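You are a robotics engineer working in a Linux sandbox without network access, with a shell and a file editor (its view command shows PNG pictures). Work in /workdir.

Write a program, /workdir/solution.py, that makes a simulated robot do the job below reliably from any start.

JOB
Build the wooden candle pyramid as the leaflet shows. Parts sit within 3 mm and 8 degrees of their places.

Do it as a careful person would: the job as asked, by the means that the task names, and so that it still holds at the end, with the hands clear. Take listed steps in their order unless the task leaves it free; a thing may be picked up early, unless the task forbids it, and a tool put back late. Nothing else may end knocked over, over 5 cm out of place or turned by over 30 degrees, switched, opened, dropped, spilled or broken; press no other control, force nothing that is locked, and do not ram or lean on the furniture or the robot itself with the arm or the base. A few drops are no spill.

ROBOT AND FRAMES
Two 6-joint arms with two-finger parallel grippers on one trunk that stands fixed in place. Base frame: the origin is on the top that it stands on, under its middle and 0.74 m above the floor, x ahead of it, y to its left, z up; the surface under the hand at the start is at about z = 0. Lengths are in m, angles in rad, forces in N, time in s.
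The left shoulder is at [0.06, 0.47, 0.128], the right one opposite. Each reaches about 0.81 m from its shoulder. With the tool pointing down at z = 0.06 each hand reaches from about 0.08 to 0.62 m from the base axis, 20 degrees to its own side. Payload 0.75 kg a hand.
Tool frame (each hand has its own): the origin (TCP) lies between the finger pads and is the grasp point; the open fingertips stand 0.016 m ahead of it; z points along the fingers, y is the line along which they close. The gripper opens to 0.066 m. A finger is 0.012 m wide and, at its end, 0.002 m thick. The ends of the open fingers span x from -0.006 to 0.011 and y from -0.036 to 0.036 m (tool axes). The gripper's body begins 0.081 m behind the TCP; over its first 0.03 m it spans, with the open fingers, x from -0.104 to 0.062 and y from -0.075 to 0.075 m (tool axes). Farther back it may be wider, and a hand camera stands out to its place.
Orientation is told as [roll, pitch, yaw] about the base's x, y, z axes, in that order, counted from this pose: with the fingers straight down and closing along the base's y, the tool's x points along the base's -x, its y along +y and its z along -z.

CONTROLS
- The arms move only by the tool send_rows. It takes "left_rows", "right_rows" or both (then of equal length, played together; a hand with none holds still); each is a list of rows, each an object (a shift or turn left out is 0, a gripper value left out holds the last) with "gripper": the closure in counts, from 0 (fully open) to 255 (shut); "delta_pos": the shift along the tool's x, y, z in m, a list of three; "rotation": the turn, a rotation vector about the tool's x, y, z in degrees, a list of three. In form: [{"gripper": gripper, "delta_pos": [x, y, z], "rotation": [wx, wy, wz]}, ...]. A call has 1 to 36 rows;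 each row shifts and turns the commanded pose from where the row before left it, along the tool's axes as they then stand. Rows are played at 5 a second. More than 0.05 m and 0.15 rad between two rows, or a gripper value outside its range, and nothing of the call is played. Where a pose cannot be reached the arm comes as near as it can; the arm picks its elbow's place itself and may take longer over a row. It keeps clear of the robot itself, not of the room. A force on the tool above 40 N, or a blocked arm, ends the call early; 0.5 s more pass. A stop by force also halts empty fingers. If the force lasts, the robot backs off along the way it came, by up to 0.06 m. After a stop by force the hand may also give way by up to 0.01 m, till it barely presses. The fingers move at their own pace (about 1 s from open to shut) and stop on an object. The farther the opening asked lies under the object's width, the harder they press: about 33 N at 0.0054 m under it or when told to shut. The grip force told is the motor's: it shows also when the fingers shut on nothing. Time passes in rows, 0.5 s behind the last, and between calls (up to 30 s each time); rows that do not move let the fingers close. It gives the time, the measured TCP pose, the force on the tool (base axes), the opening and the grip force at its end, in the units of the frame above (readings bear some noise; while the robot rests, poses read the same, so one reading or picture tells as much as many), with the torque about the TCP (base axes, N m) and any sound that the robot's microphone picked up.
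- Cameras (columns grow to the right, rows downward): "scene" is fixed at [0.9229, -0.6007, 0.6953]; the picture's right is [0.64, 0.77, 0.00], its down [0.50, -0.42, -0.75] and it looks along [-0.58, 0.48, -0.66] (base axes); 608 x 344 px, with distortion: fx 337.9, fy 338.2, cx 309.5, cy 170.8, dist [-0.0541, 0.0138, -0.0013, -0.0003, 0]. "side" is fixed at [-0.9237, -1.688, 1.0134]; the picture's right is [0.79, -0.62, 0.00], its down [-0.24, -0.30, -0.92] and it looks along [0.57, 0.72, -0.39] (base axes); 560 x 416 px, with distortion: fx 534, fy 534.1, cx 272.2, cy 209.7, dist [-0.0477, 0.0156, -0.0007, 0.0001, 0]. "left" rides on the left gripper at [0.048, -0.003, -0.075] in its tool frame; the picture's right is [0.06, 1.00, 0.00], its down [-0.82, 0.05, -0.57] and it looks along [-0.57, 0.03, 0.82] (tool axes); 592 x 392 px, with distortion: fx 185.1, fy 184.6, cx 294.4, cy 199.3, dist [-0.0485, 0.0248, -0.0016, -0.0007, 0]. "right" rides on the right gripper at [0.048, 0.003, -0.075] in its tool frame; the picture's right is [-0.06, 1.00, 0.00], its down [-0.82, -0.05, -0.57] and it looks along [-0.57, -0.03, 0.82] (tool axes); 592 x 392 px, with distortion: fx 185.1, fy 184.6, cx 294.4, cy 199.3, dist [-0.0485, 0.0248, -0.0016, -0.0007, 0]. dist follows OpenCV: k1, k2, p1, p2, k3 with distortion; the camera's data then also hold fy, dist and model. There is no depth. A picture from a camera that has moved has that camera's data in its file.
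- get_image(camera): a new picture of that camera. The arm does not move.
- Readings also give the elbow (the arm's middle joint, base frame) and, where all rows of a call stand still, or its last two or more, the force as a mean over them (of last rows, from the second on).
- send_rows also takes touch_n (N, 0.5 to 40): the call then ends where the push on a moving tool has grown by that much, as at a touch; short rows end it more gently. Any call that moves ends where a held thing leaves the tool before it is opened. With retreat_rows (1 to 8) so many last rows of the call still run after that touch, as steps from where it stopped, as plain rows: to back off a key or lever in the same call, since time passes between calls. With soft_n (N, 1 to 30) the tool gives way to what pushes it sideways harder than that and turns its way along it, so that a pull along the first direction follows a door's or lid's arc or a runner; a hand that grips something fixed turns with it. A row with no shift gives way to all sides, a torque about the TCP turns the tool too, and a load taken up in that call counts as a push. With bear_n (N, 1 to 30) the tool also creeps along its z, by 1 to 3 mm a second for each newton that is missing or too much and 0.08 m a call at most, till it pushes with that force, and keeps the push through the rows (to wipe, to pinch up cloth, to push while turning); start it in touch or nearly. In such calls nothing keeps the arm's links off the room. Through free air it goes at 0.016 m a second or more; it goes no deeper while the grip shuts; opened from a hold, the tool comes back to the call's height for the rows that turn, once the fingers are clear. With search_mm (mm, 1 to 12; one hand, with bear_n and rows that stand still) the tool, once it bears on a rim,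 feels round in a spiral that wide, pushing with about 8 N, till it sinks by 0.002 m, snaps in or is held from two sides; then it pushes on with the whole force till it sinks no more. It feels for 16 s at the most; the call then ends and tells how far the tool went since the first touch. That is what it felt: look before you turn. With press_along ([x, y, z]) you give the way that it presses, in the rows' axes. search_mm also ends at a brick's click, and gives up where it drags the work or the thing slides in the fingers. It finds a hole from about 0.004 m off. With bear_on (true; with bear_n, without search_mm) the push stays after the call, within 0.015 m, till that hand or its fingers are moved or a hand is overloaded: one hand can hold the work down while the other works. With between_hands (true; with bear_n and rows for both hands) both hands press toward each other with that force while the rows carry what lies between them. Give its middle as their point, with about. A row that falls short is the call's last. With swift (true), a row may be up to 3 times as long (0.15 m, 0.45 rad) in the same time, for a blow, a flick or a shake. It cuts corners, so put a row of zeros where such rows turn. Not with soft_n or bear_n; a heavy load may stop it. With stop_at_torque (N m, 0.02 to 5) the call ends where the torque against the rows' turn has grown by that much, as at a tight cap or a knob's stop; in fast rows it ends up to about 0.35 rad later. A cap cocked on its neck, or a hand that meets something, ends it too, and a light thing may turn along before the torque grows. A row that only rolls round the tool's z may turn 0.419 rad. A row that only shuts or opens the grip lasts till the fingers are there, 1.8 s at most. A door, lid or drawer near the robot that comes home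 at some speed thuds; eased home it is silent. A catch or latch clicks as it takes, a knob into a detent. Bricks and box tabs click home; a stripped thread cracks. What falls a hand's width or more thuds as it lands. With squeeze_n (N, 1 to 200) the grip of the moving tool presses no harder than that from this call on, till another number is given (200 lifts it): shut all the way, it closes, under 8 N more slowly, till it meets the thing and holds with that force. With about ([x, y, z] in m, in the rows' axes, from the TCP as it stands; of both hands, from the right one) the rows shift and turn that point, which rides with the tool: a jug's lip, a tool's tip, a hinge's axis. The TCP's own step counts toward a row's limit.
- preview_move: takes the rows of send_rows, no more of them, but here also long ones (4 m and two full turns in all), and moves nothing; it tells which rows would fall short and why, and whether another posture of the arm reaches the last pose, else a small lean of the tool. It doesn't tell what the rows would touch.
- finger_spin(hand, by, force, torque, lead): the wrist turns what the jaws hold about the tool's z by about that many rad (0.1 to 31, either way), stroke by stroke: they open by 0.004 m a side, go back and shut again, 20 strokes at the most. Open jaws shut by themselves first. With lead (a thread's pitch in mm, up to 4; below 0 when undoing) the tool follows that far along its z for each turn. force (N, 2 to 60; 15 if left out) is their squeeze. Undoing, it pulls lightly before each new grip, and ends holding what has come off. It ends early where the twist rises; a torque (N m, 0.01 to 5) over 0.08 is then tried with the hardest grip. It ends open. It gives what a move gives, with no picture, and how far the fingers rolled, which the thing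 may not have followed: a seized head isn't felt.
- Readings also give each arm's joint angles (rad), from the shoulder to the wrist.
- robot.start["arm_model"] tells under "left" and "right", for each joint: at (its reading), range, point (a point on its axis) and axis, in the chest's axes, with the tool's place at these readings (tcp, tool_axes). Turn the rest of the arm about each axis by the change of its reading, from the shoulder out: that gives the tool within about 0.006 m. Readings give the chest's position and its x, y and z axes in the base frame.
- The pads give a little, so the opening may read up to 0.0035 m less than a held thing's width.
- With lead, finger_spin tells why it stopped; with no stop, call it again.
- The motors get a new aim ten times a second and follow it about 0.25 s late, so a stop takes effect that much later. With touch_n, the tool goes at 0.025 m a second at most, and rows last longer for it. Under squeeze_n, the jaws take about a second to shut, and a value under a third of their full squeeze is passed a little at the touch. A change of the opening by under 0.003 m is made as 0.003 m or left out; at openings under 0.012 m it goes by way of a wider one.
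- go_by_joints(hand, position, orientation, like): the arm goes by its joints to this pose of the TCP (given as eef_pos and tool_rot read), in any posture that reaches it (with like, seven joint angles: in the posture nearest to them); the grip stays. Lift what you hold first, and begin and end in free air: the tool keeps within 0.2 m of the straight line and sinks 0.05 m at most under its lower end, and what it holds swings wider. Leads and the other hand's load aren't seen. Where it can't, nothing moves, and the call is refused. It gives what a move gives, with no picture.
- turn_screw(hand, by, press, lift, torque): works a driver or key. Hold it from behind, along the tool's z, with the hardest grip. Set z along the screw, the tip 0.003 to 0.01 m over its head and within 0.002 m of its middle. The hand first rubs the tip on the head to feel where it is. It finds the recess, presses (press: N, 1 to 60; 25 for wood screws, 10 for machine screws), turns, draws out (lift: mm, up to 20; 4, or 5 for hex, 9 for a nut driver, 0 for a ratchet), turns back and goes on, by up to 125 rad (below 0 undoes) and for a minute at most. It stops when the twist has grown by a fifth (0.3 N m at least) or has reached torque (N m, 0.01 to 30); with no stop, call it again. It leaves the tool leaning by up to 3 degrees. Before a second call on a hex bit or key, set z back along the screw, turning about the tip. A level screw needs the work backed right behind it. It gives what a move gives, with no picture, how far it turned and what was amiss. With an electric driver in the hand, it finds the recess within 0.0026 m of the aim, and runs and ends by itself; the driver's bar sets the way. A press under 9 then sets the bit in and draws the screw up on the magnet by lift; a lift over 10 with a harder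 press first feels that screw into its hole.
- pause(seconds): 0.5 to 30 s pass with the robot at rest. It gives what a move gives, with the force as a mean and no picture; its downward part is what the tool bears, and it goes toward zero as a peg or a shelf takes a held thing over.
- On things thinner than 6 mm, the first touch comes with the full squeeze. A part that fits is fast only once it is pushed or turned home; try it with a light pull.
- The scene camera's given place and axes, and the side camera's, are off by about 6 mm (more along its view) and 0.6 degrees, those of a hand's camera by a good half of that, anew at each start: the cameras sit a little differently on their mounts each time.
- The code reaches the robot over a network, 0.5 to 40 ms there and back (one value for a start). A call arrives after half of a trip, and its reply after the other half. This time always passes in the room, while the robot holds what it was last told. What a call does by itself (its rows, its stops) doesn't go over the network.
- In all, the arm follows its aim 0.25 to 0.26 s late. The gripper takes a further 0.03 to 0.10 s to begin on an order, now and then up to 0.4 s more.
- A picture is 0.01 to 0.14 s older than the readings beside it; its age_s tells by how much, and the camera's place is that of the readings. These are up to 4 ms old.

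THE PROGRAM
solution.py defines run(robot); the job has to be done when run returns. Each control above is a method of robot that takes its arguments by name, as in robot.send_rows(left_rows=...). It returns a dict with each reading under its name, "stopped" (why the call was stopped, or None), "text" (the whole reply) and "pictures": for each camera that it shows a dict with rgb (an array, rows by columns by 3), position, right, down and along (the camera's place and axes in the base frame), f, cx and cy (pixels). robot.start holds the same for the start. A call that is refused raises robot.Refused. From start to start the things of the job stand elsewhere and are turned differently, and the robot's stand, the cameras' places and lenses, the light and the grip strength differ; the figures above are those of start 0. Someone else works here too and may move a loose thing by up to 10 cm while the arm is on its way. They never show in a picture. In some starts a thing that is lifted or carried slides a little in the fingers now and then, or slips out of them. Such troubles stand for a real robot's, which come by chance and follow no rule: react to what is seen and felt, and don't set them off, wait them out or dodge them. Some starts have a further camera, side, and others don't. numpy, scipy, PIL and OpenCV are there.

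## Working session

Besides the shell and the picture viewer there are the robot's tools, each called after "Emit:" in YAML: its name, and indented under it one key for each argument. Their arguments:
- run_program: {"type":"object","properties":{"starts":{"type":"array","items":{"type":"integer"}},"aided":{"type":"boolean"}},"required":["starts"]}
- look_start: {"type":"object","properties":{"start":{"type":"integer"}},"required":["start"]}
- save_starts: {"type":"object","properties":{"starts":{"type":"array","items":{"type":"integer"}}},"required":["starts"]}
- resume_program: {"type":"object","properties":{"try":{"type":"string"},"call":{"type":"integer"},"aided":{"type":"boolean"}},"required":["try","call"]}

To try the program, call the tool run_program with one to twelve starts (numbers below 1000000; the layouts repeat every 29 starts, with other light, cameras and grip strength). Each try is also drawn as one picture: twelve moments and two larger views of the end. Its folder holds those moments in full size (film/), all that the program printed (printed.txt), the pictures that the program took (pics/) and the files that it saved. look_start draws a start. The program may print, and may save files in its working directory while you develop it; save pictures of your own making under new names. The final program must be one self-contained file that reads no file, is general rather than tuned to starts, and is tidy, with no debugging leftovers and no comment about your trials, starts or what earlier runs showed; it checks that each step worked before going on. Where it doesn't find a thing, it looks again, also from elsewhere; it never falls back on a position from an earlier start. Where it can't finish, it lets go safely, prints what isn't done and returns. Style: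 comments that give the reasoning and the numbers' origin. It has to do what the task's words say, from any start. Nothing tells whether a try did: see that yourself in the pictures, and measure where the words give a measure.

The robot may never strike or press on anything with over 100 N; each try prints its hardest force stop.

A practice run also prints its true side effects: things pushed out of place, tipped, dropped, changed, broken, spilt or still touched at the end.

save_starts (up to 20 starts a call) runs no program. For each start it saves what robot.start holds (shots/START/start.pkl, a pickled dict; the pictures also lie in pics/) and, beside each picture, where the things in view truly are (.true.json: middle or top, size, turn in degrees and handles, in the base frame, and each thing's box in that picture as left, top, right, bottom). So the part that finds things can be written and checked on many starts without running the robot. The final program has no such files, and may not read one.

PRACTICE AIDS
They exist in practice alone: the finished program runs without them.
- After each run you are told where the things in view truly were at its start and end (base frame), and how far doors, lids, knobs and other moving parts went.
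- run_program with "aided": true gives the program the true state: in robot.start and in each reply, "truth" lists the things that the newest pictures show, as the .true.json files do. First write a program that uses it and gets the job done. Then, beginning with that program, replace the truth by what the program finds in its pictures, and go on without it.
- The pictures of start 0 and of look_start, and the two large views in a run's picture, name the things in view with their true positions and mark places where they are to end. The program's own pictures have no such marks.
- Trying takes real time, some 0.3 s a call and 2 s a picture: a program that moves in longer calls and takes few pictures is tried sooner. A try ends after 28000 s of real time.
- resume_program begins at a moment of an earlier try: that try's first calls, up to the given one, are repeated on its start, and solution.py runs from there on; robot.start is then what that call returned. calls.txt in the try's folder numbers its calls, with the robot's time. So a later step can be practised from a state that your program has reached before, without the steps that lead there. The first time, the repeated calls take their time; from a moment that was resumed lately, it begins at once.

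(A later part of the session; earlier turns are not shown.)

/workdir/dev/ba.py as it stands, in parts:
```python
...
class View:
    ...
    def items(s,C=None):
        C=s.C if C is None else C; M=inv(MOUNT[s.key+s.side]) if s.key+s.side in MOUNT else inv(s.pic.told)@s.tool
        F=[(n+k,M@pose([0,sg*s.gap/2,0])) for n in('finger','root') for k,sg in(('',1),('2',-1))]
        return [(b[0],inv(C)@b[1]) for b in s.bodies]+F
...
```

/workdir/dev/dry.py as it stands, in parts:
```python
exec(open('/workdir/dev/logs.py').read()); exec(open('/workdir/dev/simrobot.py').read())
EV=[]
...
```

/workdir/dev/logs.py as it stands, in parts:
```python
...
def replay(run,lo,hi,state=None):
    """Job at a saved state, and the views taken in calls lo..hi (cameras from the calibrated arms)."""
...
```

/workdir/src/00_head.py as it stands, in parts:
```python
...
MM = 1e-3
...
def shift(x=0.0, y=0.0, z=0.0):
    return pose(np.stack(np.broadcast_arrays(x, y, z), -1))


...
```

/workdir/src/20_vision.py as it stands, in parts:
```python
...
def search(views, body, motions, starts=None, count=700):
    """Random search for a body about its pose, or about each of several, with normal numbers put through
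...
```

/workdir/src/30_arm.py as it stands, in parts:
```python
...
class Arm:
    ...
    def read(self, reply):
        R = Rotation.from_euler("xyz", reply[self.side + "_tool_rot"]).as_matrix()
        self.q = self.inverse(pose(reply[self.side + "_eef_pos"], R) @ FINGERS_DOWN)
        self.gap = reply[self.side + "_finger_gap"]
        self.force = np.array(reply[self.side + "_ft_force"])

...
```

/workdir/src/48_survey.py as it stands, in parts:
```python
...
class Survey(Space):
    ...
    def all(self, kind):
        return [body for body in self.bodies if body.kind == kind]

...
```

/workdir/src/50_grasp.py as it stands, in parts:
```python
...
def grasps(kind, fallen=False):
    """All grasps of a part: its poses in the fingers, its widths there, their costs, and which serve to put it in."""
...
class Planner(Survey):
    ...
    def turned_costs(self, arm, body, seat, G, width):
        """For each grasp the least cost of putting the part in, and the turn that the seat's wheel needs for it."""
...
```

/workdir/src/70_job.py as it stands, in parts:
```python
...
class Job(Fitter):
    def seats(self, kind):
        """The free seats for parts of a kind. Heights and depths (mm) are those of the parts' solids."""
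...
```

```bash
cd /workdir; cat src/46_find.py; cat dev/rec.py; cat cfg rep show; cat dev/logs.py
```

```text
# ---------------------------------------------------------------------------- finding things

class Map:
    """Pictures laid over one another as seen from above, on a grid over a region (x0, x1, y0, y1)."""

    CELL = 2.5 * MM

    def __init__(self, views, region):
        self.views, self.corner = views, np.array(region[::2])
        self.x, self.y = np.meshgrid(np.arange(*region[:2], self.CELL), np.arange(*region[2:], self.CELL), indexing="ij")
        self.sights = {}

    def cells(self, P):
        return tuple(np.clip(np.round((P[..., i] - self.corner[i]) / self.CELL), 0, self.x.shape[i] - 1).astype(int) for i in (0, 1))

    def lay(self, images, masks, z):
        """The mean of the images at height z, near and steep sights counting most."""
        if z not in self.sights:
            self.sights[z] = []
            for view in self.views:
                P = apply(inv(view.C), np.c_[self.x.ravel(), self.y.ravel(), np.full(self.x.size, z)])
                far = np.linalg.norm(P, axis=1)
                cells = np.flatnonzero((far < 0.55) & (P[:, 2] > 0.55 * far))
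                uv = view.project(P[cells])
                good = view.covers(P[cells], uv)
                u, v = np.round(uv[good]).astype(np.int32).T
                self.sights[z].append((cells[good].astype(np.int32), v * int(view.size[0]) + u,
                                       (abs(view.C[2, 3] - z) ** 3 / far[cells[good]] ** 6).astype(np.float16)))
        total, weights = np.zeros(self.x.size, np.float32), np.full(self.x.size, 1.0, np.float32)
        for (cells, pixels, weight), image, mask in zip(self.sights[z], images, masks):
            weight = weight.astype(np.float32) * mask.ravel()[pixels]
            total[cells] += weight * image.ravel()[pixels]
            weights[cells] += weight
        return (total / weights).reshape(self.x.shape)


TABLE = (-0.14, 0.74, -0.74, 0.68)  # holds the green top
PERIOD = dict(base=120, turntable=120, yoke=120, hub=60, rack=180, star=180, rail=360, vane=360, leaflet=360)  # symmetries, degrees


def resting(kind, up, raised=0.0):
    """The pose in which a part lies on the table with this direction of its own pointing up."""
    R = Rotation.align_vectors([UP], [unit(np.array(up, float))])[0].as_matrix()
    middle = R @ SHAPES[kind].middle * (kind == "vane" or up[2] < 1)
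    return pose((-middle[0], -middle[1], raised - (SHAPES[kind].surface @ R[2]).min()), R)


def rests(kind, fallen=False):
    """How a part may be found. Vanes lie on either side, stand in or across the rail, or lean on it."""
    if kind == "vane":
        usual = [resting(kind, up) for up in ((0.16, -0.98, 0.09), (0.18, 0.98, 0), (0.35, 0, 0.94), (-0.2, 0, 0.98))]
        usual.append(resting(kind, UP, 8 * MM))
    else:
        usual = [np.eye(4)]
    return usual + [resting(kind, up) for up in FALLEN.get(kind, ()) if fallen]


def stencil(points):
    """Per layer of 10 mm, the weights that compare a footprint with the 5 mm around it."""
    points = points[points[:, 2] < 55 * MM]
    half = int(np.abs(points[:, :2]).max() / Map.CELL) + 5
    layer = np.zeros((2 * half + 1, 2 * half + 1), np.uint8)
    i, j = np.round(points[:, :2] / Map.CELL).astype(int).T + half
    np.maximum.at(layer, (i, j), 1 + np.clip(points[:, 2] / (10 * MM), 0, 4).astype(np.uint8))
    layer = cv2.morphologyEx(layer, cv2.MORPH_CLOSE, np.ones((3, 3)))
    near, wide = (cv2.dilate(layer, cv2.getStructuringElement(cv2.MORPH_ELLIPSE, (k, k))) for k in (3, 7))
    ring = wide * (near == 0)
    return {(10 * k - 5) * MM: ((layer == k) / np.count_nonzero(layer) - 0.8 * (ring == k) / np.count_nonzero(ring)).astype(np.float32)
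            for k in np.unique(layer[layer > 0]).tolist()}


class Finder:
    """Finds things in a set of views: by colour and footprint in the map, then by their edges in the best views."""

    SURE = 1.12  # search score plus share of edges found: over 1.2 on the right thing, under 1 on others

    def __init__(self, views, region, known):
        self.views, self.map, self.known = views, Map(views, region), []
        self.masks = [view.open_to([]) for view in views]
        green = self.map.lay((view.likeness("table") for view in views), self.masks, 0.0) > 0.6
        cells = np.argwhere(cv2.morphologyEx(green.astype(np.uint8), cv2.MORPH_OPEN, np.ones((9, 9))))
        top = np.zeros(green.shape, np.uint8)
        if len(cells):
            cv2.fillConvexPoly(top, np.round(cv2.boxPoints(cv2.minAreaRect(cells[:, ::-1].astype(np.float32)))).astype(np.int32), 1)
        self.on_table = cv2.erode(top, np.ones((9, 9))) > 0
        self.relief = np.zeros(green.shape)  # how high the low things reach that a part may lie on
        for body in known:
            self.accept(body)

    def accept(self, body):
        """Count a body as explained. The rail stays in the pictures, since vanes lie on it."""
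        self.known.append(body)
        P = apply(body.place, body.shape.surface)
        P = P[P[:, 2] < 40 * MM]
        np.maximum.at(self.relief, self.map.cells(P), P[:, 2])
        self.relief = cv2.morphologyEx(self.relief, cv2.MORPH_CLOSE, np.ones((5, 5)))
        if body.kind != "rail":
            self.masks = [mask * view.open_to([body], hands=False) for mask, view in zip(self.masks, self.views)]

    def peaks(self, kind, rests, count):
        """The poses at which the part's footprint suits the map best."""
        layers, shape = {}, SHAPES[kind]
        images = [view.likeness(COLOURS[kind]).astype(np.float16) for view in self.views]
        step = min(15, np.degrees(8 * MM / shape.radius))
        poses = [turn(2, a * DEG) @ rest for rest in rests
                 for a in ((-4, 0, 4) if kind == "leaflet" else np.arange(0, 360 if lean(rest) > 0.05 else PERIOD.get(kind, 1), step))]
        best, which = np.full(self.map.x.shape, -1.0, np.float32), np.zeros(self.map.x.shape, int)
        for k, T in enumerate(poses):
            score = 0
            for z, weights in stencil(apply(T, shape.surface)).items():
                if z not in layers:
                    layers[z] = self.map.lay(images, self.masks, z)
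                score = score + cv2.filter2D(layers[z], -1, weights, borderType=cv2.BORDER_CONSTANT)
            which[score > best], best = k, np.maximum(best, score)
        best[~self.on_table] = -1
        while count and best.max() > 0.1:
            at, count = np.unravel_index(best.argmax(), best.shape), count - 1
            yield shift(self.map.x[at], self.map.y[at]) @ poses[which[at]]
            best[np.hypot(self.map.x - self.map.x[at], self.map.y - self.map.y[at]) < max(0.02, 0.6 * shape.radius)] = -1

    def colour_at(self, colour, points):
        """How well the pictures suit a colour at these points, summed over all that show them."""
        total = 0.0
        for view in self.views:
            P = apply(inv(view.C), points)
            uv = view.project(P)
            total += (view.covers(P, uv) * likeness(colour, view.sample(view.image, uv[None]))).sum()
        return total

    def plausible(self, body):
        """Whether a body rests on the table or on something known, and is inside of neither."""
        skin = apply(body.own, body.shape.skin)
        touching = np.max([(b.shape.distance(apply(inv(b.place), skin)) < 1.5 * MM).mean() for b in self.known] + [0])
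        return touching < 0.3 and -4 * MM < skin[:, 2].min() < (np.inf if touching else 5 * MM)

    def best_views(self, body, count=5):
        """The views that show most of the body, nearest first."""
        worth = []
        for view, mask in zip(self.views, self.masks):
            P = apply(view.seen(body), body.shape.skin[::1 + len(body.shape.skin) // 40])
            uv = view.project(P)
            worth.append((view.covers(P, uv) * view.sample(mask, uv[None])[0]).mean() ** 2 / np.linalg.norm(P.mean(0)))
        return [self.views[k] for k in np.argsort(worth)[::-1][:count] if worth[k] > 0.3]

    def verify(self, kind, seeds):
        """Fit a part from the best of these poses. Returns how well it suits the pictures, and the body."""
        body = Body(kind, seeds[0])
        views = self.best_views(body)
        if not views:
            return 0.0, body
        for view in views:
            view.bodies, view.C = self.known, view.expected
        search(views, body, looseness(body, 5, 8), seeds, 300)
        score = search(views, body, looseness(body, 2, 4), count=300)[0][0]
        return score + fit(views, {body: looseness(body, 3, 5)})[body][0], body

    def seeds(self, kind, T):
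        """T and the poses that have much the same footprint."""
        middle = pose(SHAPES[kind].middle)
        if kind == "vane":
            centre = T @ middle
            level = pose(centre[:3, 3] * [1, 1, 0]) @ turn(2, heading(T))
            return [T] + [level @ turn(2, way - heading(rest)) @ rest for rest in rests(kind) for way in (0, np.pi)]
        if lean(T) > 1:
            return [T, T @ middle @ turn(0, np.pi) @ inv(middle)]
        steps = {"rail": 180, "rack": 180, "base": 15, "turntable": 15, "hub": 15, "star": 30}.get(kind)
        return [T @ middle @ turn(2, a * DEG) @ inv(middle) for a in range(0, PERIOD[kind], steps)] if steps else [T]

    def tumbled(self, kind, T, count=30):
        """Poses about T in which a part lies on whatever is under it: rolled at random about its long axis, then
        tipped until its middle is lowest."""
        shape = SHAPES[kind]
        skin, centre = SLIM[shape] - shape.middle, apply(T, shape.middle) * [1, 1, 0] + RANDOM.normal(size=(count, 1, 3)) * [5 * MM, 5 * MM, 0]
        poses = turn(2, np.pi * np.arange(count)) @ pose(R=T[:3, :3]) @ turn(0 if kind == "vane" else 2, RANDOM.uniform(-np.pi, np.pi, count))
        for step in (0.25, 0.2, 0.15, 0.1, 0.05):
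            tips = RANDOM.normal(size=(12 * count, 6)) * [0, 0, 0, step, step, 0]
            tries = pose(centre) @ motion(tips).reshape(count, 12, 4, 4) @ pose(R=poses[:, None, :3, :3])
            P = apply(tries, skin)
            tries[..., 2, 3] = (self.relief[self.map.cells(P)] - P[..., 2]).max(2)
            poses = tries[np.arange(count), tries[..., 2, 3].argmin(1)]
        return list(poses @ pose(-shape.middle))

    def find(self, kind, count=1, fallen=False):
        """Up to `count` parts of a kind that are not known yet."""
        found = []
        for T in self.peaks(kind, rests(kind, fallen), 2 * count + 6) if count else ():
            score, body = self.verify(kind, self.seeds(kind, T))
            if (fallen or kind == "vane") and score < self.SURE + 0.3:
                score, body = max((score * self.plausible(body), body), self.verify(kind, self.tumbled(kind, T)), key=lambda found: found[0])
            note('find', kind, score, body.place[:3, 3])
            if score > self.SURE and self.plausible(body):
                self.accept(body)
                found.append(body)
                if len(found) == count:
                    break
        return found


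def looseness(body, mm, degrees):
    """The spread of a body on the table: one that stands can only slide and turn."""
    if body.kind == "vane" or lean(body.own) > 0.1:
        return upright_spread(body.own, mm, degrees, body.shape.middle)
    degrees = min(degrees, np.degrees(2 * mm * MM / body.shape.radius))
    return upright_spread(body.own, (mm, mm, 0.5), (0.3, 0.3, degrees if body.kind in PERIOD else 0.01))


SEEN = 0.25  # share of its edges found: 0.35 to 0.75 on a thing that is there, about 0.1 on one that isn't


def play(body, scale=1.0):
    """How far a body may be from where it is thought to be: in the fingers, in its seat, or on the table."""
    if body.holder:
        return spread(inv(body.own) @ PAD, (1.2, 0.25, 1.2), (0.7, 2, 0.7)) * scale
    yaw = min(4, np.degrees(3 * MM / body.shape.radius)) if body.kind in PERIOD else 0.01
    if body.parent:
        tilt = dict(turntable=0.4, yoke=0.4, vane=2).get(body.kind, 1)
        return spread(np.eye(4), 0.4, (tilt, tilt, 1.3 if body.kind == "vane" else yaw)) * scale
    if body.kind == "vane" or lean(body.own) > 0.1:
        return upright_spread(body.own, 2, 2, body.shape.middle) * scale
    return upright_spread(body.own, (2, 2, 1.5), (0.5, 0.5, yaw)) * scale


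class Memory:
    """Keeps the poses of some bodies and cameras, to go back to them."""

    def __init__(self, bodies, views):
        self.bodies, self.views = {body: body.own for body in bodies}, {view: view.C for view in views}

    def restore(self):
        for body, own in self.bodies.items():
            body.own = own
        for view, C in self.views.items():
            view.C = C


def overall(found, bodies):
    """The share of these bodies' edges that a fit found, and their number."""
    shares, numbers = np.array([found[body] for body in bodies]).T
    return shares @ numbers / max(numbers.sum(), 1), numbers.sum()


def refit(views, free, body, afresh=True):
    """Like fit, but one body, which may have slid, is also sought more widely if asked or if it shows badly."""
    start, found = body.own, fit(views, free)
    if afresh or found[body][0] < SEEN + 0.1:
        near, body.own = Memory(free, views), start
        search(views, body, play(body, 3.5))
        again = fit(views, free)
        if again[body][0] > found[body][0] + 0.05:
            return again
        near.restore()
    return found


def fit_turned(views, free, wheel, span):
    """Like fit, but from all turns of a wheel within `span` degrees either way; the one that shows most edges stays."""
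    start, results = Memory(free, views), []
    for degrees in range(-span, span + 1, 6):
        start.restore()
        wheel.own = wheel.own @ turn(2, degrees * DEG)
        found = fit(views, free)
        results.append((overall(found, free)[0] - 1e-4 * abs(degrees), found, Memory(free, views)))
    _, found, best = max(results, key=lambda result: result[0])
    best.restore()
    return found


# ---- dev overlay: recorder, notes, state
import pickle, time, traceback, sys
np.set_printoptions(precision=2, suppress=True, linewidth=220)
NOTES = []; REC = [None]
def fmt(x):
    if isinstance(x, (float, np.floating)): return '%.3g' % x
    if isinstance(x, np.ndarray): return '[' + ' '.join(('%.3f' if np.abs(x).max() < 0.75 and x.size == 3 else '%.1f') % v for v in x.ravel().astype(float)) + ']'
    if isinstance(x, Body): return x.kind
    return str(x)
def note(*a):
    if a[0] == 'TROUBLE' and REC[0] and REC[0].S:
        pickle.dump(get_state(REC[0].S), open('trouble_%d.pkl' % REC[0].n, 'wb'))
    with open('notes.txt', 'a') as f: f.write('%3d %4.0f ' % (REC[0].n if REC[0] else 0, time.process_time()) + ' '.join(map(fmt, a)) + '\n')
class Rec:
    def __init__(s, robot, n=0):
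        s.r = robot; s.start = robot.start; s.Refused = robot.Refused; s.log = []; s.n = n; s.truth = robot.start.get('truth'); s.t0 = time.time(); REC[0] = s; s.S = None; s.tp = s.tm = 0
    def __getattr__(s, name):
        def call(**kw):
            s.n += 1; t = time.time()
            if t - s.t0 > LIMIT[1]: note('TIMEOUT'); raise Done()
            rep = getattr(s.r, name)(**kw)
            if name == 'get_image': s.tp += time.time() - t
            else: s.tm += time.time() - t; s.last = rep
            if rep.get('truth'): s.truth = rep['truth']
            if rep.get('stopped'): note('STOPPED', rep['stopped'])
            elif name != 'get_image' and ('out of reach' in rep['text'] or 'would meet' in rep['text']): note('SHORT', [l for l in rep['text'].split('\n') if 'reach' in l])
            if 'thud' in rep.get('text', '') or 'click' in rep.get('text', ''): note('SOUND', rep['text'][-200:])
            s.log.append(dict(n=s.n, name=name, kw=kw, rep={k: ({c: {a: b for a, b in p.items() if a != 'rgb'} for c, p in v.items()} if k == 'pictures' else v) for k, v in rep.items()}))
            return rep
        return call
    def save(s, **extra):
        pickle.dump(dict(start=s.start, log=s.log, **extra), open('log.pkl', 'wb'))
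def get_state(S):
    B = S.bodies
    return dict(n=REC[0].n if REC[0] else 0, start={k: v for k, v in S.robot.start.items()},
        bodies=[(b.kind, b.own, B.index(b.parent) if b.parent else None, S.arms.index(b.holder) if b.holder else None, {k: v for k, v in vars(b).items() if k not in ('kind', 'own', 'parent', 'holder', 'shape')}) for b in B],
        arms=[{k: v for k, v in vars(a).items() if k not in ('robot', 'held', 'other')} for a in S.arms],
        extra={k: v for k, v in vars(S).items() if k not in ('robot', 'arms', 'bodies', 'base', 'unseen')})
def set_state(S, st):
    S.bodies[:] = [Body(k, T) for k, T, *_ in st['bodies']]
    for a, d in zip(S.arms, st['arms']): vars(a).update(d); a.held = None
    for b, (k, T, p, h, d) in zip(S.bodies, st['bodies']):
        vars(b).update(d)
        if p is not None: b.parent = S.bodies[p]
        if h is not None: b.holder = S.arms[h]; S.arms[h].held = b
    S.base = S.all('base')[0]; vars(S).update(st.get('extra', {}))
def checkpoint(S, name):
    st = get_state(S); pickle.dump(st, open('state_%d.pkl' % st['n'], 'wb')); note('CHECKPOINT', name)
    if name >= LIMIT[0]: raise Done()
class Done(BaseException): pass
LIMIT = [99, 3300]
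#!/bin/bash
# cfg try call steps [overlay]
cd /workdir; echo "{\"try\": \"$1\", \"call\": $2, \"steps\": $3}" > dev/cfg.json; ./mk dev/dbg.py dev/rec.py dev/hooks.py ${4:-dev/x8.py}; python3 -c "import solution"
#!/usr/bin/env python3
import sys,glob,re
for d in sorted(glob.glob(f'/workdir/runs/{sys.argv[1]}_*')):
    out=[];last=0
    for l in open(d+'/notes.txt'):
        w=l.split()
        if len(w)<3 or not w[0].isdigit(): continue
        n,k=int(w[0]),w[2]
        if k=='pick': out.append(' '+w[3][:3]+w[4][0].upper()); 
        elif k=='meet': out.append('>')
        elif k=='CHECKPOINT':
            if w[3]!='0' and n-last>70 and last: out.append('(%d)'%(n-last))
            if w[3]=='0': out.append('S%d'%n)
            last=n
        elif k=='turn': out.append(' @%d:TURN%s%s'%(n,w[4],w[5][0]))
        elif k=='down!': out.append('v')
        elif k=='TROUBLE': out.append(' [%d %s]'%(n,' '.join(w[3:]).replace('the ','').replace('is not where it was','LOST')))
        elif k in('STOPPED','SHORT','SOUND'): out.append(' {%d %s %s}'%(n,k,' '.join(w[3:])[-45:] if k!='STOPPED' else ' '.join(w[3:])[:60]))
        elif k=='found': out.append(' <found %s>'%' '.join(w[3:8]))
        elif k in('BUILT','CRASH','TIMEOUT'): out.append(' '+k)
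    s=''.join(out); s=re.sub(r'( (tur|tre|sno|bel|pil|can|yok|hub|van|sta)[LR]>?){3,}(?= )',lambda m:' ..%d..%s'%(m.group(0).count(' '),m.group(1)),s)
    print(d.split('_')[-1],s[:int(sys.argv[2]) if len(sys.argv)>2 else 900])
#!/bin/bash
# show RUN regex [width] [lo hi]
awk -v lo=${4:-0} -v hi=${5:-99999} '$1>=lo && $1<=hi {$2=""; print}' /workdir/runs/$1/notes.txt | grep -E "${2:-.}" | cut -c1-${3:-170}
exec(open('/workdir/dev/load.py').read())
sys.path.insert(0,'/workdir')
def Zp(x,y,z,deg): return shift(x,y,z)@turn(2,deg*DEG)
def truth_bodies(T):
    B=[]; pil=[t for t in T if 'pillar' in t['name']]; can=[t for t in T if 'candle' in t['name']]
    for t in T:
        n=t['name'].split()[-1]; x,y,z=t['centre']; a=t['yaw']
        if n=='base': B.append(Body(n,Zp(x,y,0,a+90)))
        elif n=='turntable': B.append(Body(n,Zp(x,y,0,a-90)))
        elif n=='yoke': B.append(Body(n,Zp(x,y,0,a+90)@shift(-0.0157)))
        elif n=='hub': B.append(Body(n,Zp(x,y,0,a)))
        elif n in('pillar','candle'): B.append(Body(n,Zp(x,y,0.008,0)))
        elif n!='vane': B.append(Body(n,Zp(x,y,0,0)))
    if len(pil+can)==6:
        c=np.mean([t['centre'] for t in pil+can],0); B.append(Body('rack',Zp(c[0],c[1],0,pil[0]['yaw']+90)))
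    return B
def load_run(run):
    L=pickle.load(open(f'/workdir/runs/{run}/log.pkl','rb')); S=Space(Fake(L['start'])); V=[]
    for arm in S.arms: find_fingers(View(arm,arm.q,[],L['start']['pictures'][arm.side]))
    files=iter(sorted((f for f in glob.glob(f'/workdir/runs/{run}/pics/*.png') if '/000_' not in f),key=lambda f:int(f.split('/')[-1].split('_')[0])))
    for e in L['log']:
        if e['name']=='get_image':
            (c,p),=e['rep']['pictures'].items(); p=dict(p,rgb=cv2.imread(next(files))[:,:,::-1])
            arm=S.arms[c=='right']; v=View(arm,arm.q,S.bodies,p); v.tag=L.get('tags',{}).get(e['n']); v.n=e['n']; V.append(v)
        else:
            for arm in S.arms: arm.read(e['rep'])
    return S,V,L
def get_truth(s):
    import lay,os; d=os.getcwd(); os.chdir('/workdir'); T=lay.truth(s); os.chdir(d); return T
def calibrated(s,run='011'):
    S,V,L=load_run(f'{run}_start{s}'); err,eyes,Tb,T0=pickle.load(open(f'/workdir/dev/cal{s}.pkl','rb'))
    for a,e,y in zip(S.arms,err,eyes): a.eye=y; a.calibrate(e)
    B=truth_bodies(get_truth(s)); D=Tb@inv(T0)
    for b in B: b.own=D@b.own
    for v in V: v.C=v.expected=v.arm.camera(v.q)
    return S,V,B,D
def states(run,kind='state'): return {int(f.split('_')[-1][:-4]):f for f in sorted(glob.glob(f'/workdir/runs/{run}/{kind}_*.pkl'),key=lambda f:int(f.split('_')[-1][:-4]))}
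def replay(run,lo,hi,state=None):
    """Job at a saved state, and the views taken in calls lo..hi (cameras from the calibrated arms)."""
    L=pickle.load(open(f'/workdir/runs/{run}/log.pkl','rb')); all_={**states(run),**states(run,'trouble')}
    st=pickle.load(open(all_[state if state else min(states(run))],'rb')); S=Job(Fake(st['start'])); set_state(S,st); V=[]
    keep=[(a.q,a.gap,a.local) for a in S.arms]
    for a in S.arms: a.local=np.eye(4)
    files=iter(sorted((f for f in glob.glob(f'/workdir/runs/{run}/pics/*.png') if '/000_' not in f),key=lambda f:int(f.split('/')[-1].split('_')[0])))
    for e in L['log']:
        if e['name']=='get_image':
            f=next(files)
            if lo<=e['n']<=hi:
                (c,p),=e['rep']['pictures'].items(); arm=S.arms[c=='right']; v=View(arm,arm.q,S.bodies,dict(p,rgb=cv2.imread(f)[:,:,::-1])); v.n=e['n']; V.append(v)
        else:
            for arm in S.arms: arm.read(e['rep'])
    for a,k in zip(S.arms,keep): a.q,a.gap,a.local=k
    return S,V
```

```bash
cd /workdir; ./rep 030 600; ./show 030_start74 . 200 870 935; cat /tmp/ed.py
```

```text
start68 S81 ..11.. yokR [494 fingers missed yoke] yokR [498 yoke LOST] <found yoke 0 [0.243 -0.287 0.015]> yokR> {534 SHORT is posture; short by 0.007 m and 0.017 rad)"]} [536 left arm was stopped]>(114) ..8.. staL BUILT
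start70  CRASH
start71 S80 ..7.. pilL [324 pillar LOST] ..10.. vanR> @817:TURN-90r vanL @879:TURN-90l vanR>(81) staL BUILT
start72 S81 ..7.. pilL canLv ..9.. vanR> vanR>(73) vanR> staL BUILT
start73 S80 ..8.. canL [396 candle sits badly] canR(75) ..9.. vanR> vanRv @890:TURN90l vanL {912 SHORT bot's body; short by 0.003 m and 0.087 rad)"]} [914 left arm was stopped] vanR>(106) staL BUILT
start74 S81 ..16.. vanR> @801:TURN-60r vanR>(76) vanR>v vanL [921 vane LOST] <found vane 0 [0.287 0.269 0.006]> vanL>(113) staL BUILT
start75 S81 ..19.. staL BUILT
start76 S81 ..19.. staL BUILT
start77 S80 ..15.. vanR @690:TURN60l vanR vanR>v vanL [794 vane LOST] <found vane 0 [0.135 0.244 0.005]> vanL>(118) vanRv vanR>(85) staL BUILT
start78 S81 ..16.. vanR vanRv vanR>(87) vanR> staL BUILT
870  down -1.5 [-0.8 0.4 0.4 1.7 2.4 1.4] [1.1 -4.8 5.4]
872  sight hub 0.67/163 bas 0.60/190 van 0.59/92 offset [-0.1 0.4 -0.1 7.6 0.3 7.6] grip [-0.3 0.0 -0.4 3.2 -5.5 -0.2] parent [0.4 -0.8 0.1 4.3 -0.7 -6.4]
877  sight hub 0.67/203 bas 0.53/196 van 0.72/139 offset [0.5 0.3 0.4 11.6 37.1 1.3] grip [0.1 0.1 0.4 3.8 39.1 -7.0] parent [-0.4 0.7 -0.0 -24.7 -11.2 4.1]
877  SEATED vane [0.5 0.3 0.4 11.6 37.1 1.3]
877  CHECKPOINT 17
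877  pick vane right 114 [76.0 -3.0 6.4] 2.6
881  track vane 1 0.789 132 [0.9 0.1 0.3 -1.9 8.4 2.5] 0.145
881  audit pil 0.61/59 can 0.76/33 rai 0.67/122 hol 0.78/21 tur 0.78/97 yok 0.56/53 hub 0.41/48 bel 0.72/17 van 0.79/131 sno 0.65/13
885  track vane 2 0.738 207 [-0.1 0.3 -0.3 1.2 -0.6 -1.0] -0.055
890  at grasp [0.2 0.1 0.2 0.1 1.2 6.6]
891  shut 1.3 2.6
894  grip vane 0.482 24.9 [-0.6 0.0 -0.4 5.1 9.7 -2.1]
895  meet [0.389 -0.091 0.278] 30
896  grip vane 0.622 26 [0.2 -0.0 -0.1 5.0 -0.9 2.9]
898  track vane 1 0.617 131 [-0.4 -0.4 0.3 8.1 2.8 -7.0] -0.403
898  audit can 0.71/25 yok 0.62/28 van 0.62/130 van 0.63/109
902  track vane 2 0.578 212 [-0.5 -1.5 0.8 4.9 2.8 5.8] 0.332
905  at grasp [-0.3 0.1 -0.3 0.7 0.3 -2.6]
906  shut 6.7 7.7
911  grip vane 0.695 62.8 [-0.4 -0.0 -0.1 8.1 -1.2 3.0]
911  down! vane
918  pick vane left 30 [9.0 0.0 11.7] 7.7
921  track vane 1 0.202 79.3 [-1.7 11.6 1.4 -117.4 11.6 -17.4] -1.04
921  TROUBLE the vane is not where it was
935  confirm vane 0.244 320
935  confirm vane 0.181 17.3
935  find vane 1.91 [0.287 0.269 0.006]
935  found vane 0 [0.287 0.269 0.006] [0.2 -1.0 0.1]
935  pick vane left 117 [66.1 -6.8 4.4] 2.6
def sub(p,a,b,n=1):
    p='/workdir/'+p; s=open(p).read(); assert s.count(a)>=1,(p,a); open(p,'w').write(s.replace(a,b) if n==0 else s.replace(a,b,n))
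def between(p,a,b,new):
    p='/workdir/'+p; s=open(p).read(); i=s.index(a); j=s.index(b,i) if b else len(s); open(p,'w').write(s[:i]+new+s[j:])
def app(p,t): open('/workdir/'+p,'a').write(t)
```

```bash
cd /workdir; cat > /tmp/t7.py <<'E'
exec(open('/workdir/dev/logs.py').read())
S,V=replay('030_start74',0,0,877)
v=[b for b in S.all('vane') if not b.seated][0]; seat=S.seats('vane')[0]
G,w,c,f=grasps('vane'); G=G[f]
arm=S.arms[0]
for dz in (0,-0.5,-1,-1.5,-2):
    cost,ang=S.turned_costs(arm,v,seat,shift(z=dz*MM)@G,7.7*MM)
    print(dz,np.round(cost[np.r_[8:20,28:40]],1))
print([len(a.failures) for a in S.arms])
E
python3 /tmp/t7.py; ./show 030_start77 . 170 745 800
```

```text
0 [inf 3.3 2.3 3.  1.9 3.2 inf 3.4 inf 3.5 inf 3.5 inf 2.9 1.7 2.7 1.5 2.7 2.3 2.8 inf 2.8 inf 2.8]
-0.5 [inf 3.7 2.9 3.2 2.5 3.5 inf 4.1 inf 4.1 inf 4.2 inf 2.9 1.8 2.7 1.7 2.9 2.2 2.8 inf 2.8 inf 2.9]
-1 [inf 4.3 inf 3.5 inf 4.8 inf inf inf 4.1 inf 4.2 inf 3.  2.  2.8 1.5 2.9 2.6 2.9 inf 2.9 inf 2.9]
-1.5 [inf inf inf 4.1 inf inf inf inf inf inf inf inf inf 3.1 2.3 3.  1.6 3.1 2.2 3.1 inf 3.1 inf 3. ]
-2 [inf inf inf inf inf inf inf inf inf inf inf inf inf 3.3 2.9 3.1 1.8 3.4 3.  3.4 inf 3.1 inf 3. ]
[0, 0]
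747  sight hub 0.64/202 bas 0.55/232 van 0.76/135 offset [-0.2 -0.4 0.3 -1.4 41.2 -3.7] grip [0.6 0.1 0.0 -17.3 58.8 1.3] parent [0.2 -0.2 0.2 6.3 -3.4 -2.4]
747  SEATED vane [-0.2 -0.4 0.3 -1.4 41.2 -3.7]
747  CHECKPOINT 16
747  pick vane right 117 [61.9 -6.8 4.4] 2.6
751  track vane 1 0.719 119 [0.5 -1.1 0.6 -14.2 -10.8 -1.7] -0.0932
751  audit van 0.72/119
755  track vane 2 0.741 264 [-0.8 1.1 -1.6 -5.3 -3.5 0.2] 0.00946
759  at grasp [-0.3 -0.2 0.2 0.1 -0.6 0.9]
760  shut 1.3 2.6
763  grip vane 0.719 63.3 [0.1 -0.2 -0.0 15.3 -8.2 1.1]
764  meet [0.114 -0.160 0.255] 20
765  grip vane 0.706 51 [-0.1 0.0 -0.1 -1.4 2.7 -0.3]
767  track vane 1 0.701 85.7 [-0.7 -0.1 -0.8 14.5 5.6 1.5] 0.0896
767  audit van 0.70/85
771  track vane 2 0.659 151 [1.0 1.0 -1.8 -13.7 -14.5 -0.7] -0.0337
775  at grasp [1.1 -0.1 -0.9 -2.7 -2.2 0.3]
776  shut 6.7 7.7
781  grip vane 0.745 71.9 [0.5 -0.2 -2.7 9.2 4.8 -11.2]
781  down! vane
789  pick vane left 10 [9.0 0.0 10.9] 7.7
794  track vane 1 0.211 73.2 [-6.9 15.7 1.0 -48.6 -2.4 -141.5] -8.1
794  TROUBLE the vane is not where it was
```

```bash
cd /workdir; cat /tmp/t6.py; cat > /tmp/t8.py <<'E'
import glob,re,numpy as np,collections,sys
D=collections.defaultdict(list)
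for f in [f for r in sys.argv[1:] for f in glob.glob(f'/workdir/runs/{r}_*/notes.txt')]:
    for l in open(f):
        m=re.search(r'SEATED (\w+) \[(.*)\]',l)
        if m: D[m.group(1)].append(list(map(float,m.group(2).split())))
np.set_printoptions(precision=1,suppress=True,linewidth=200)
for k,v in D.items():
    v=np.array(v); print(k,len(v),'z mean %.1f sd %.1f'%(v[:,2].mean(),v[:,2].std()),'z ext',np.sort(v[:,2])[[0,1,-2,-1]],'xy max',np.sort(np.hypot(v[:,0],v[:,1]))[-2:],'tilt',np.sort(np.hypot(v[:,3],v[:,4]))[-2:]*0.0573)
E
python3 /tmp/t8.py 029 030
```

```text
exec(open('/workdir/dev/logs.py').read())
run='030_start71'; S,V=replay(run,max(states(run))+1,9999,max(states(run))); hub=S.all('hub')[0]
for v in V: v.spread=spread(shift(z=.12),1,.3)
free={b:play(b) for b in S.bodies if b.chain[-1] is S.base}
for b in S.all('vane'): free[b]=spread(np.eye(4),(.4,.4,2),(3,3,2))
r=fit(V,free)
for b in S.all('vane'): print(apply(b.place,b.shape.middle).round(4)*1e3,'z',round(b.own[2,3]*1e3-38,1),'pitch',round(b.place[2,0]/DEG,1),'roll',round(b.place[2,1]/DEG,1),np.round(r[b],2))
ims=[]
for v in V:
    u=np.clip(v.project(apply(v.seen(hub),np.array([0,0,.04]))),70,v.size-70); ims.append(draw(v,[],3.5,(u[0]-70,u[1]-50,u[0]+70,u[1]+50),v.n))
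tile(ims,3)
turntable 19 z mean -0.1 sd 0.1 z ext [-0.2 -0.2 -0.   0. ] xy max [0.4 0.5] tilt [0.4 0.4]
snowman 19 z mean -0.2 sd 0.2 z ext [-0.5 -0.5  0.   0.1] xy max [1.3 1.5] tilt [1.1 1.2]
tree 19 z mean 0.0 sd 0.2 z ext [-0.5 -0.2  0.2  0.3] xy max [1.  1.3] tilt [0.9 1.2]
bell 19 z mean -0.3 sd 0.2 z ext [-0.7 -0.4 -0.  -0. ] xy max [1.  1.1] tilt [0.6 1.4]
pillar 61 z mean 0.7 sd 1.0 z ext [-1.7 -1.1  2.5  2.6] xy max [3.4 4. ] tilt [1.3 1.6]
candle 58 z mean -0.2 sd 0.8 z ext [-1.3 -1.   1.7  3.7] xy max [1.  1.1] tilt [1.6 1.6]
yoke 19 z mean 0.2 sd 0.1 z ext [-0.2  0.   0.4  0.4] xy max [1.2 1.3] tilt [0.4 0.5]
hub 19 z mean 0.4 sd 0.2 z ext [0.1 0.2 0.7 0.7] xy max [1. 1.] tilt [0.4 0.4]
vane 113 z mean 0.3 sd 0.2 z ext [-0.6 -0.3  0.9  1. ] xy max [1.3 1.3] tilt [4.5 4.8]
star 17 z mean -0.4 sd 0.1 z ext [-0.6 -0.6 -0.2 -0.2] xy max [1.1 1.4] tilt [1.1 1.3]
```

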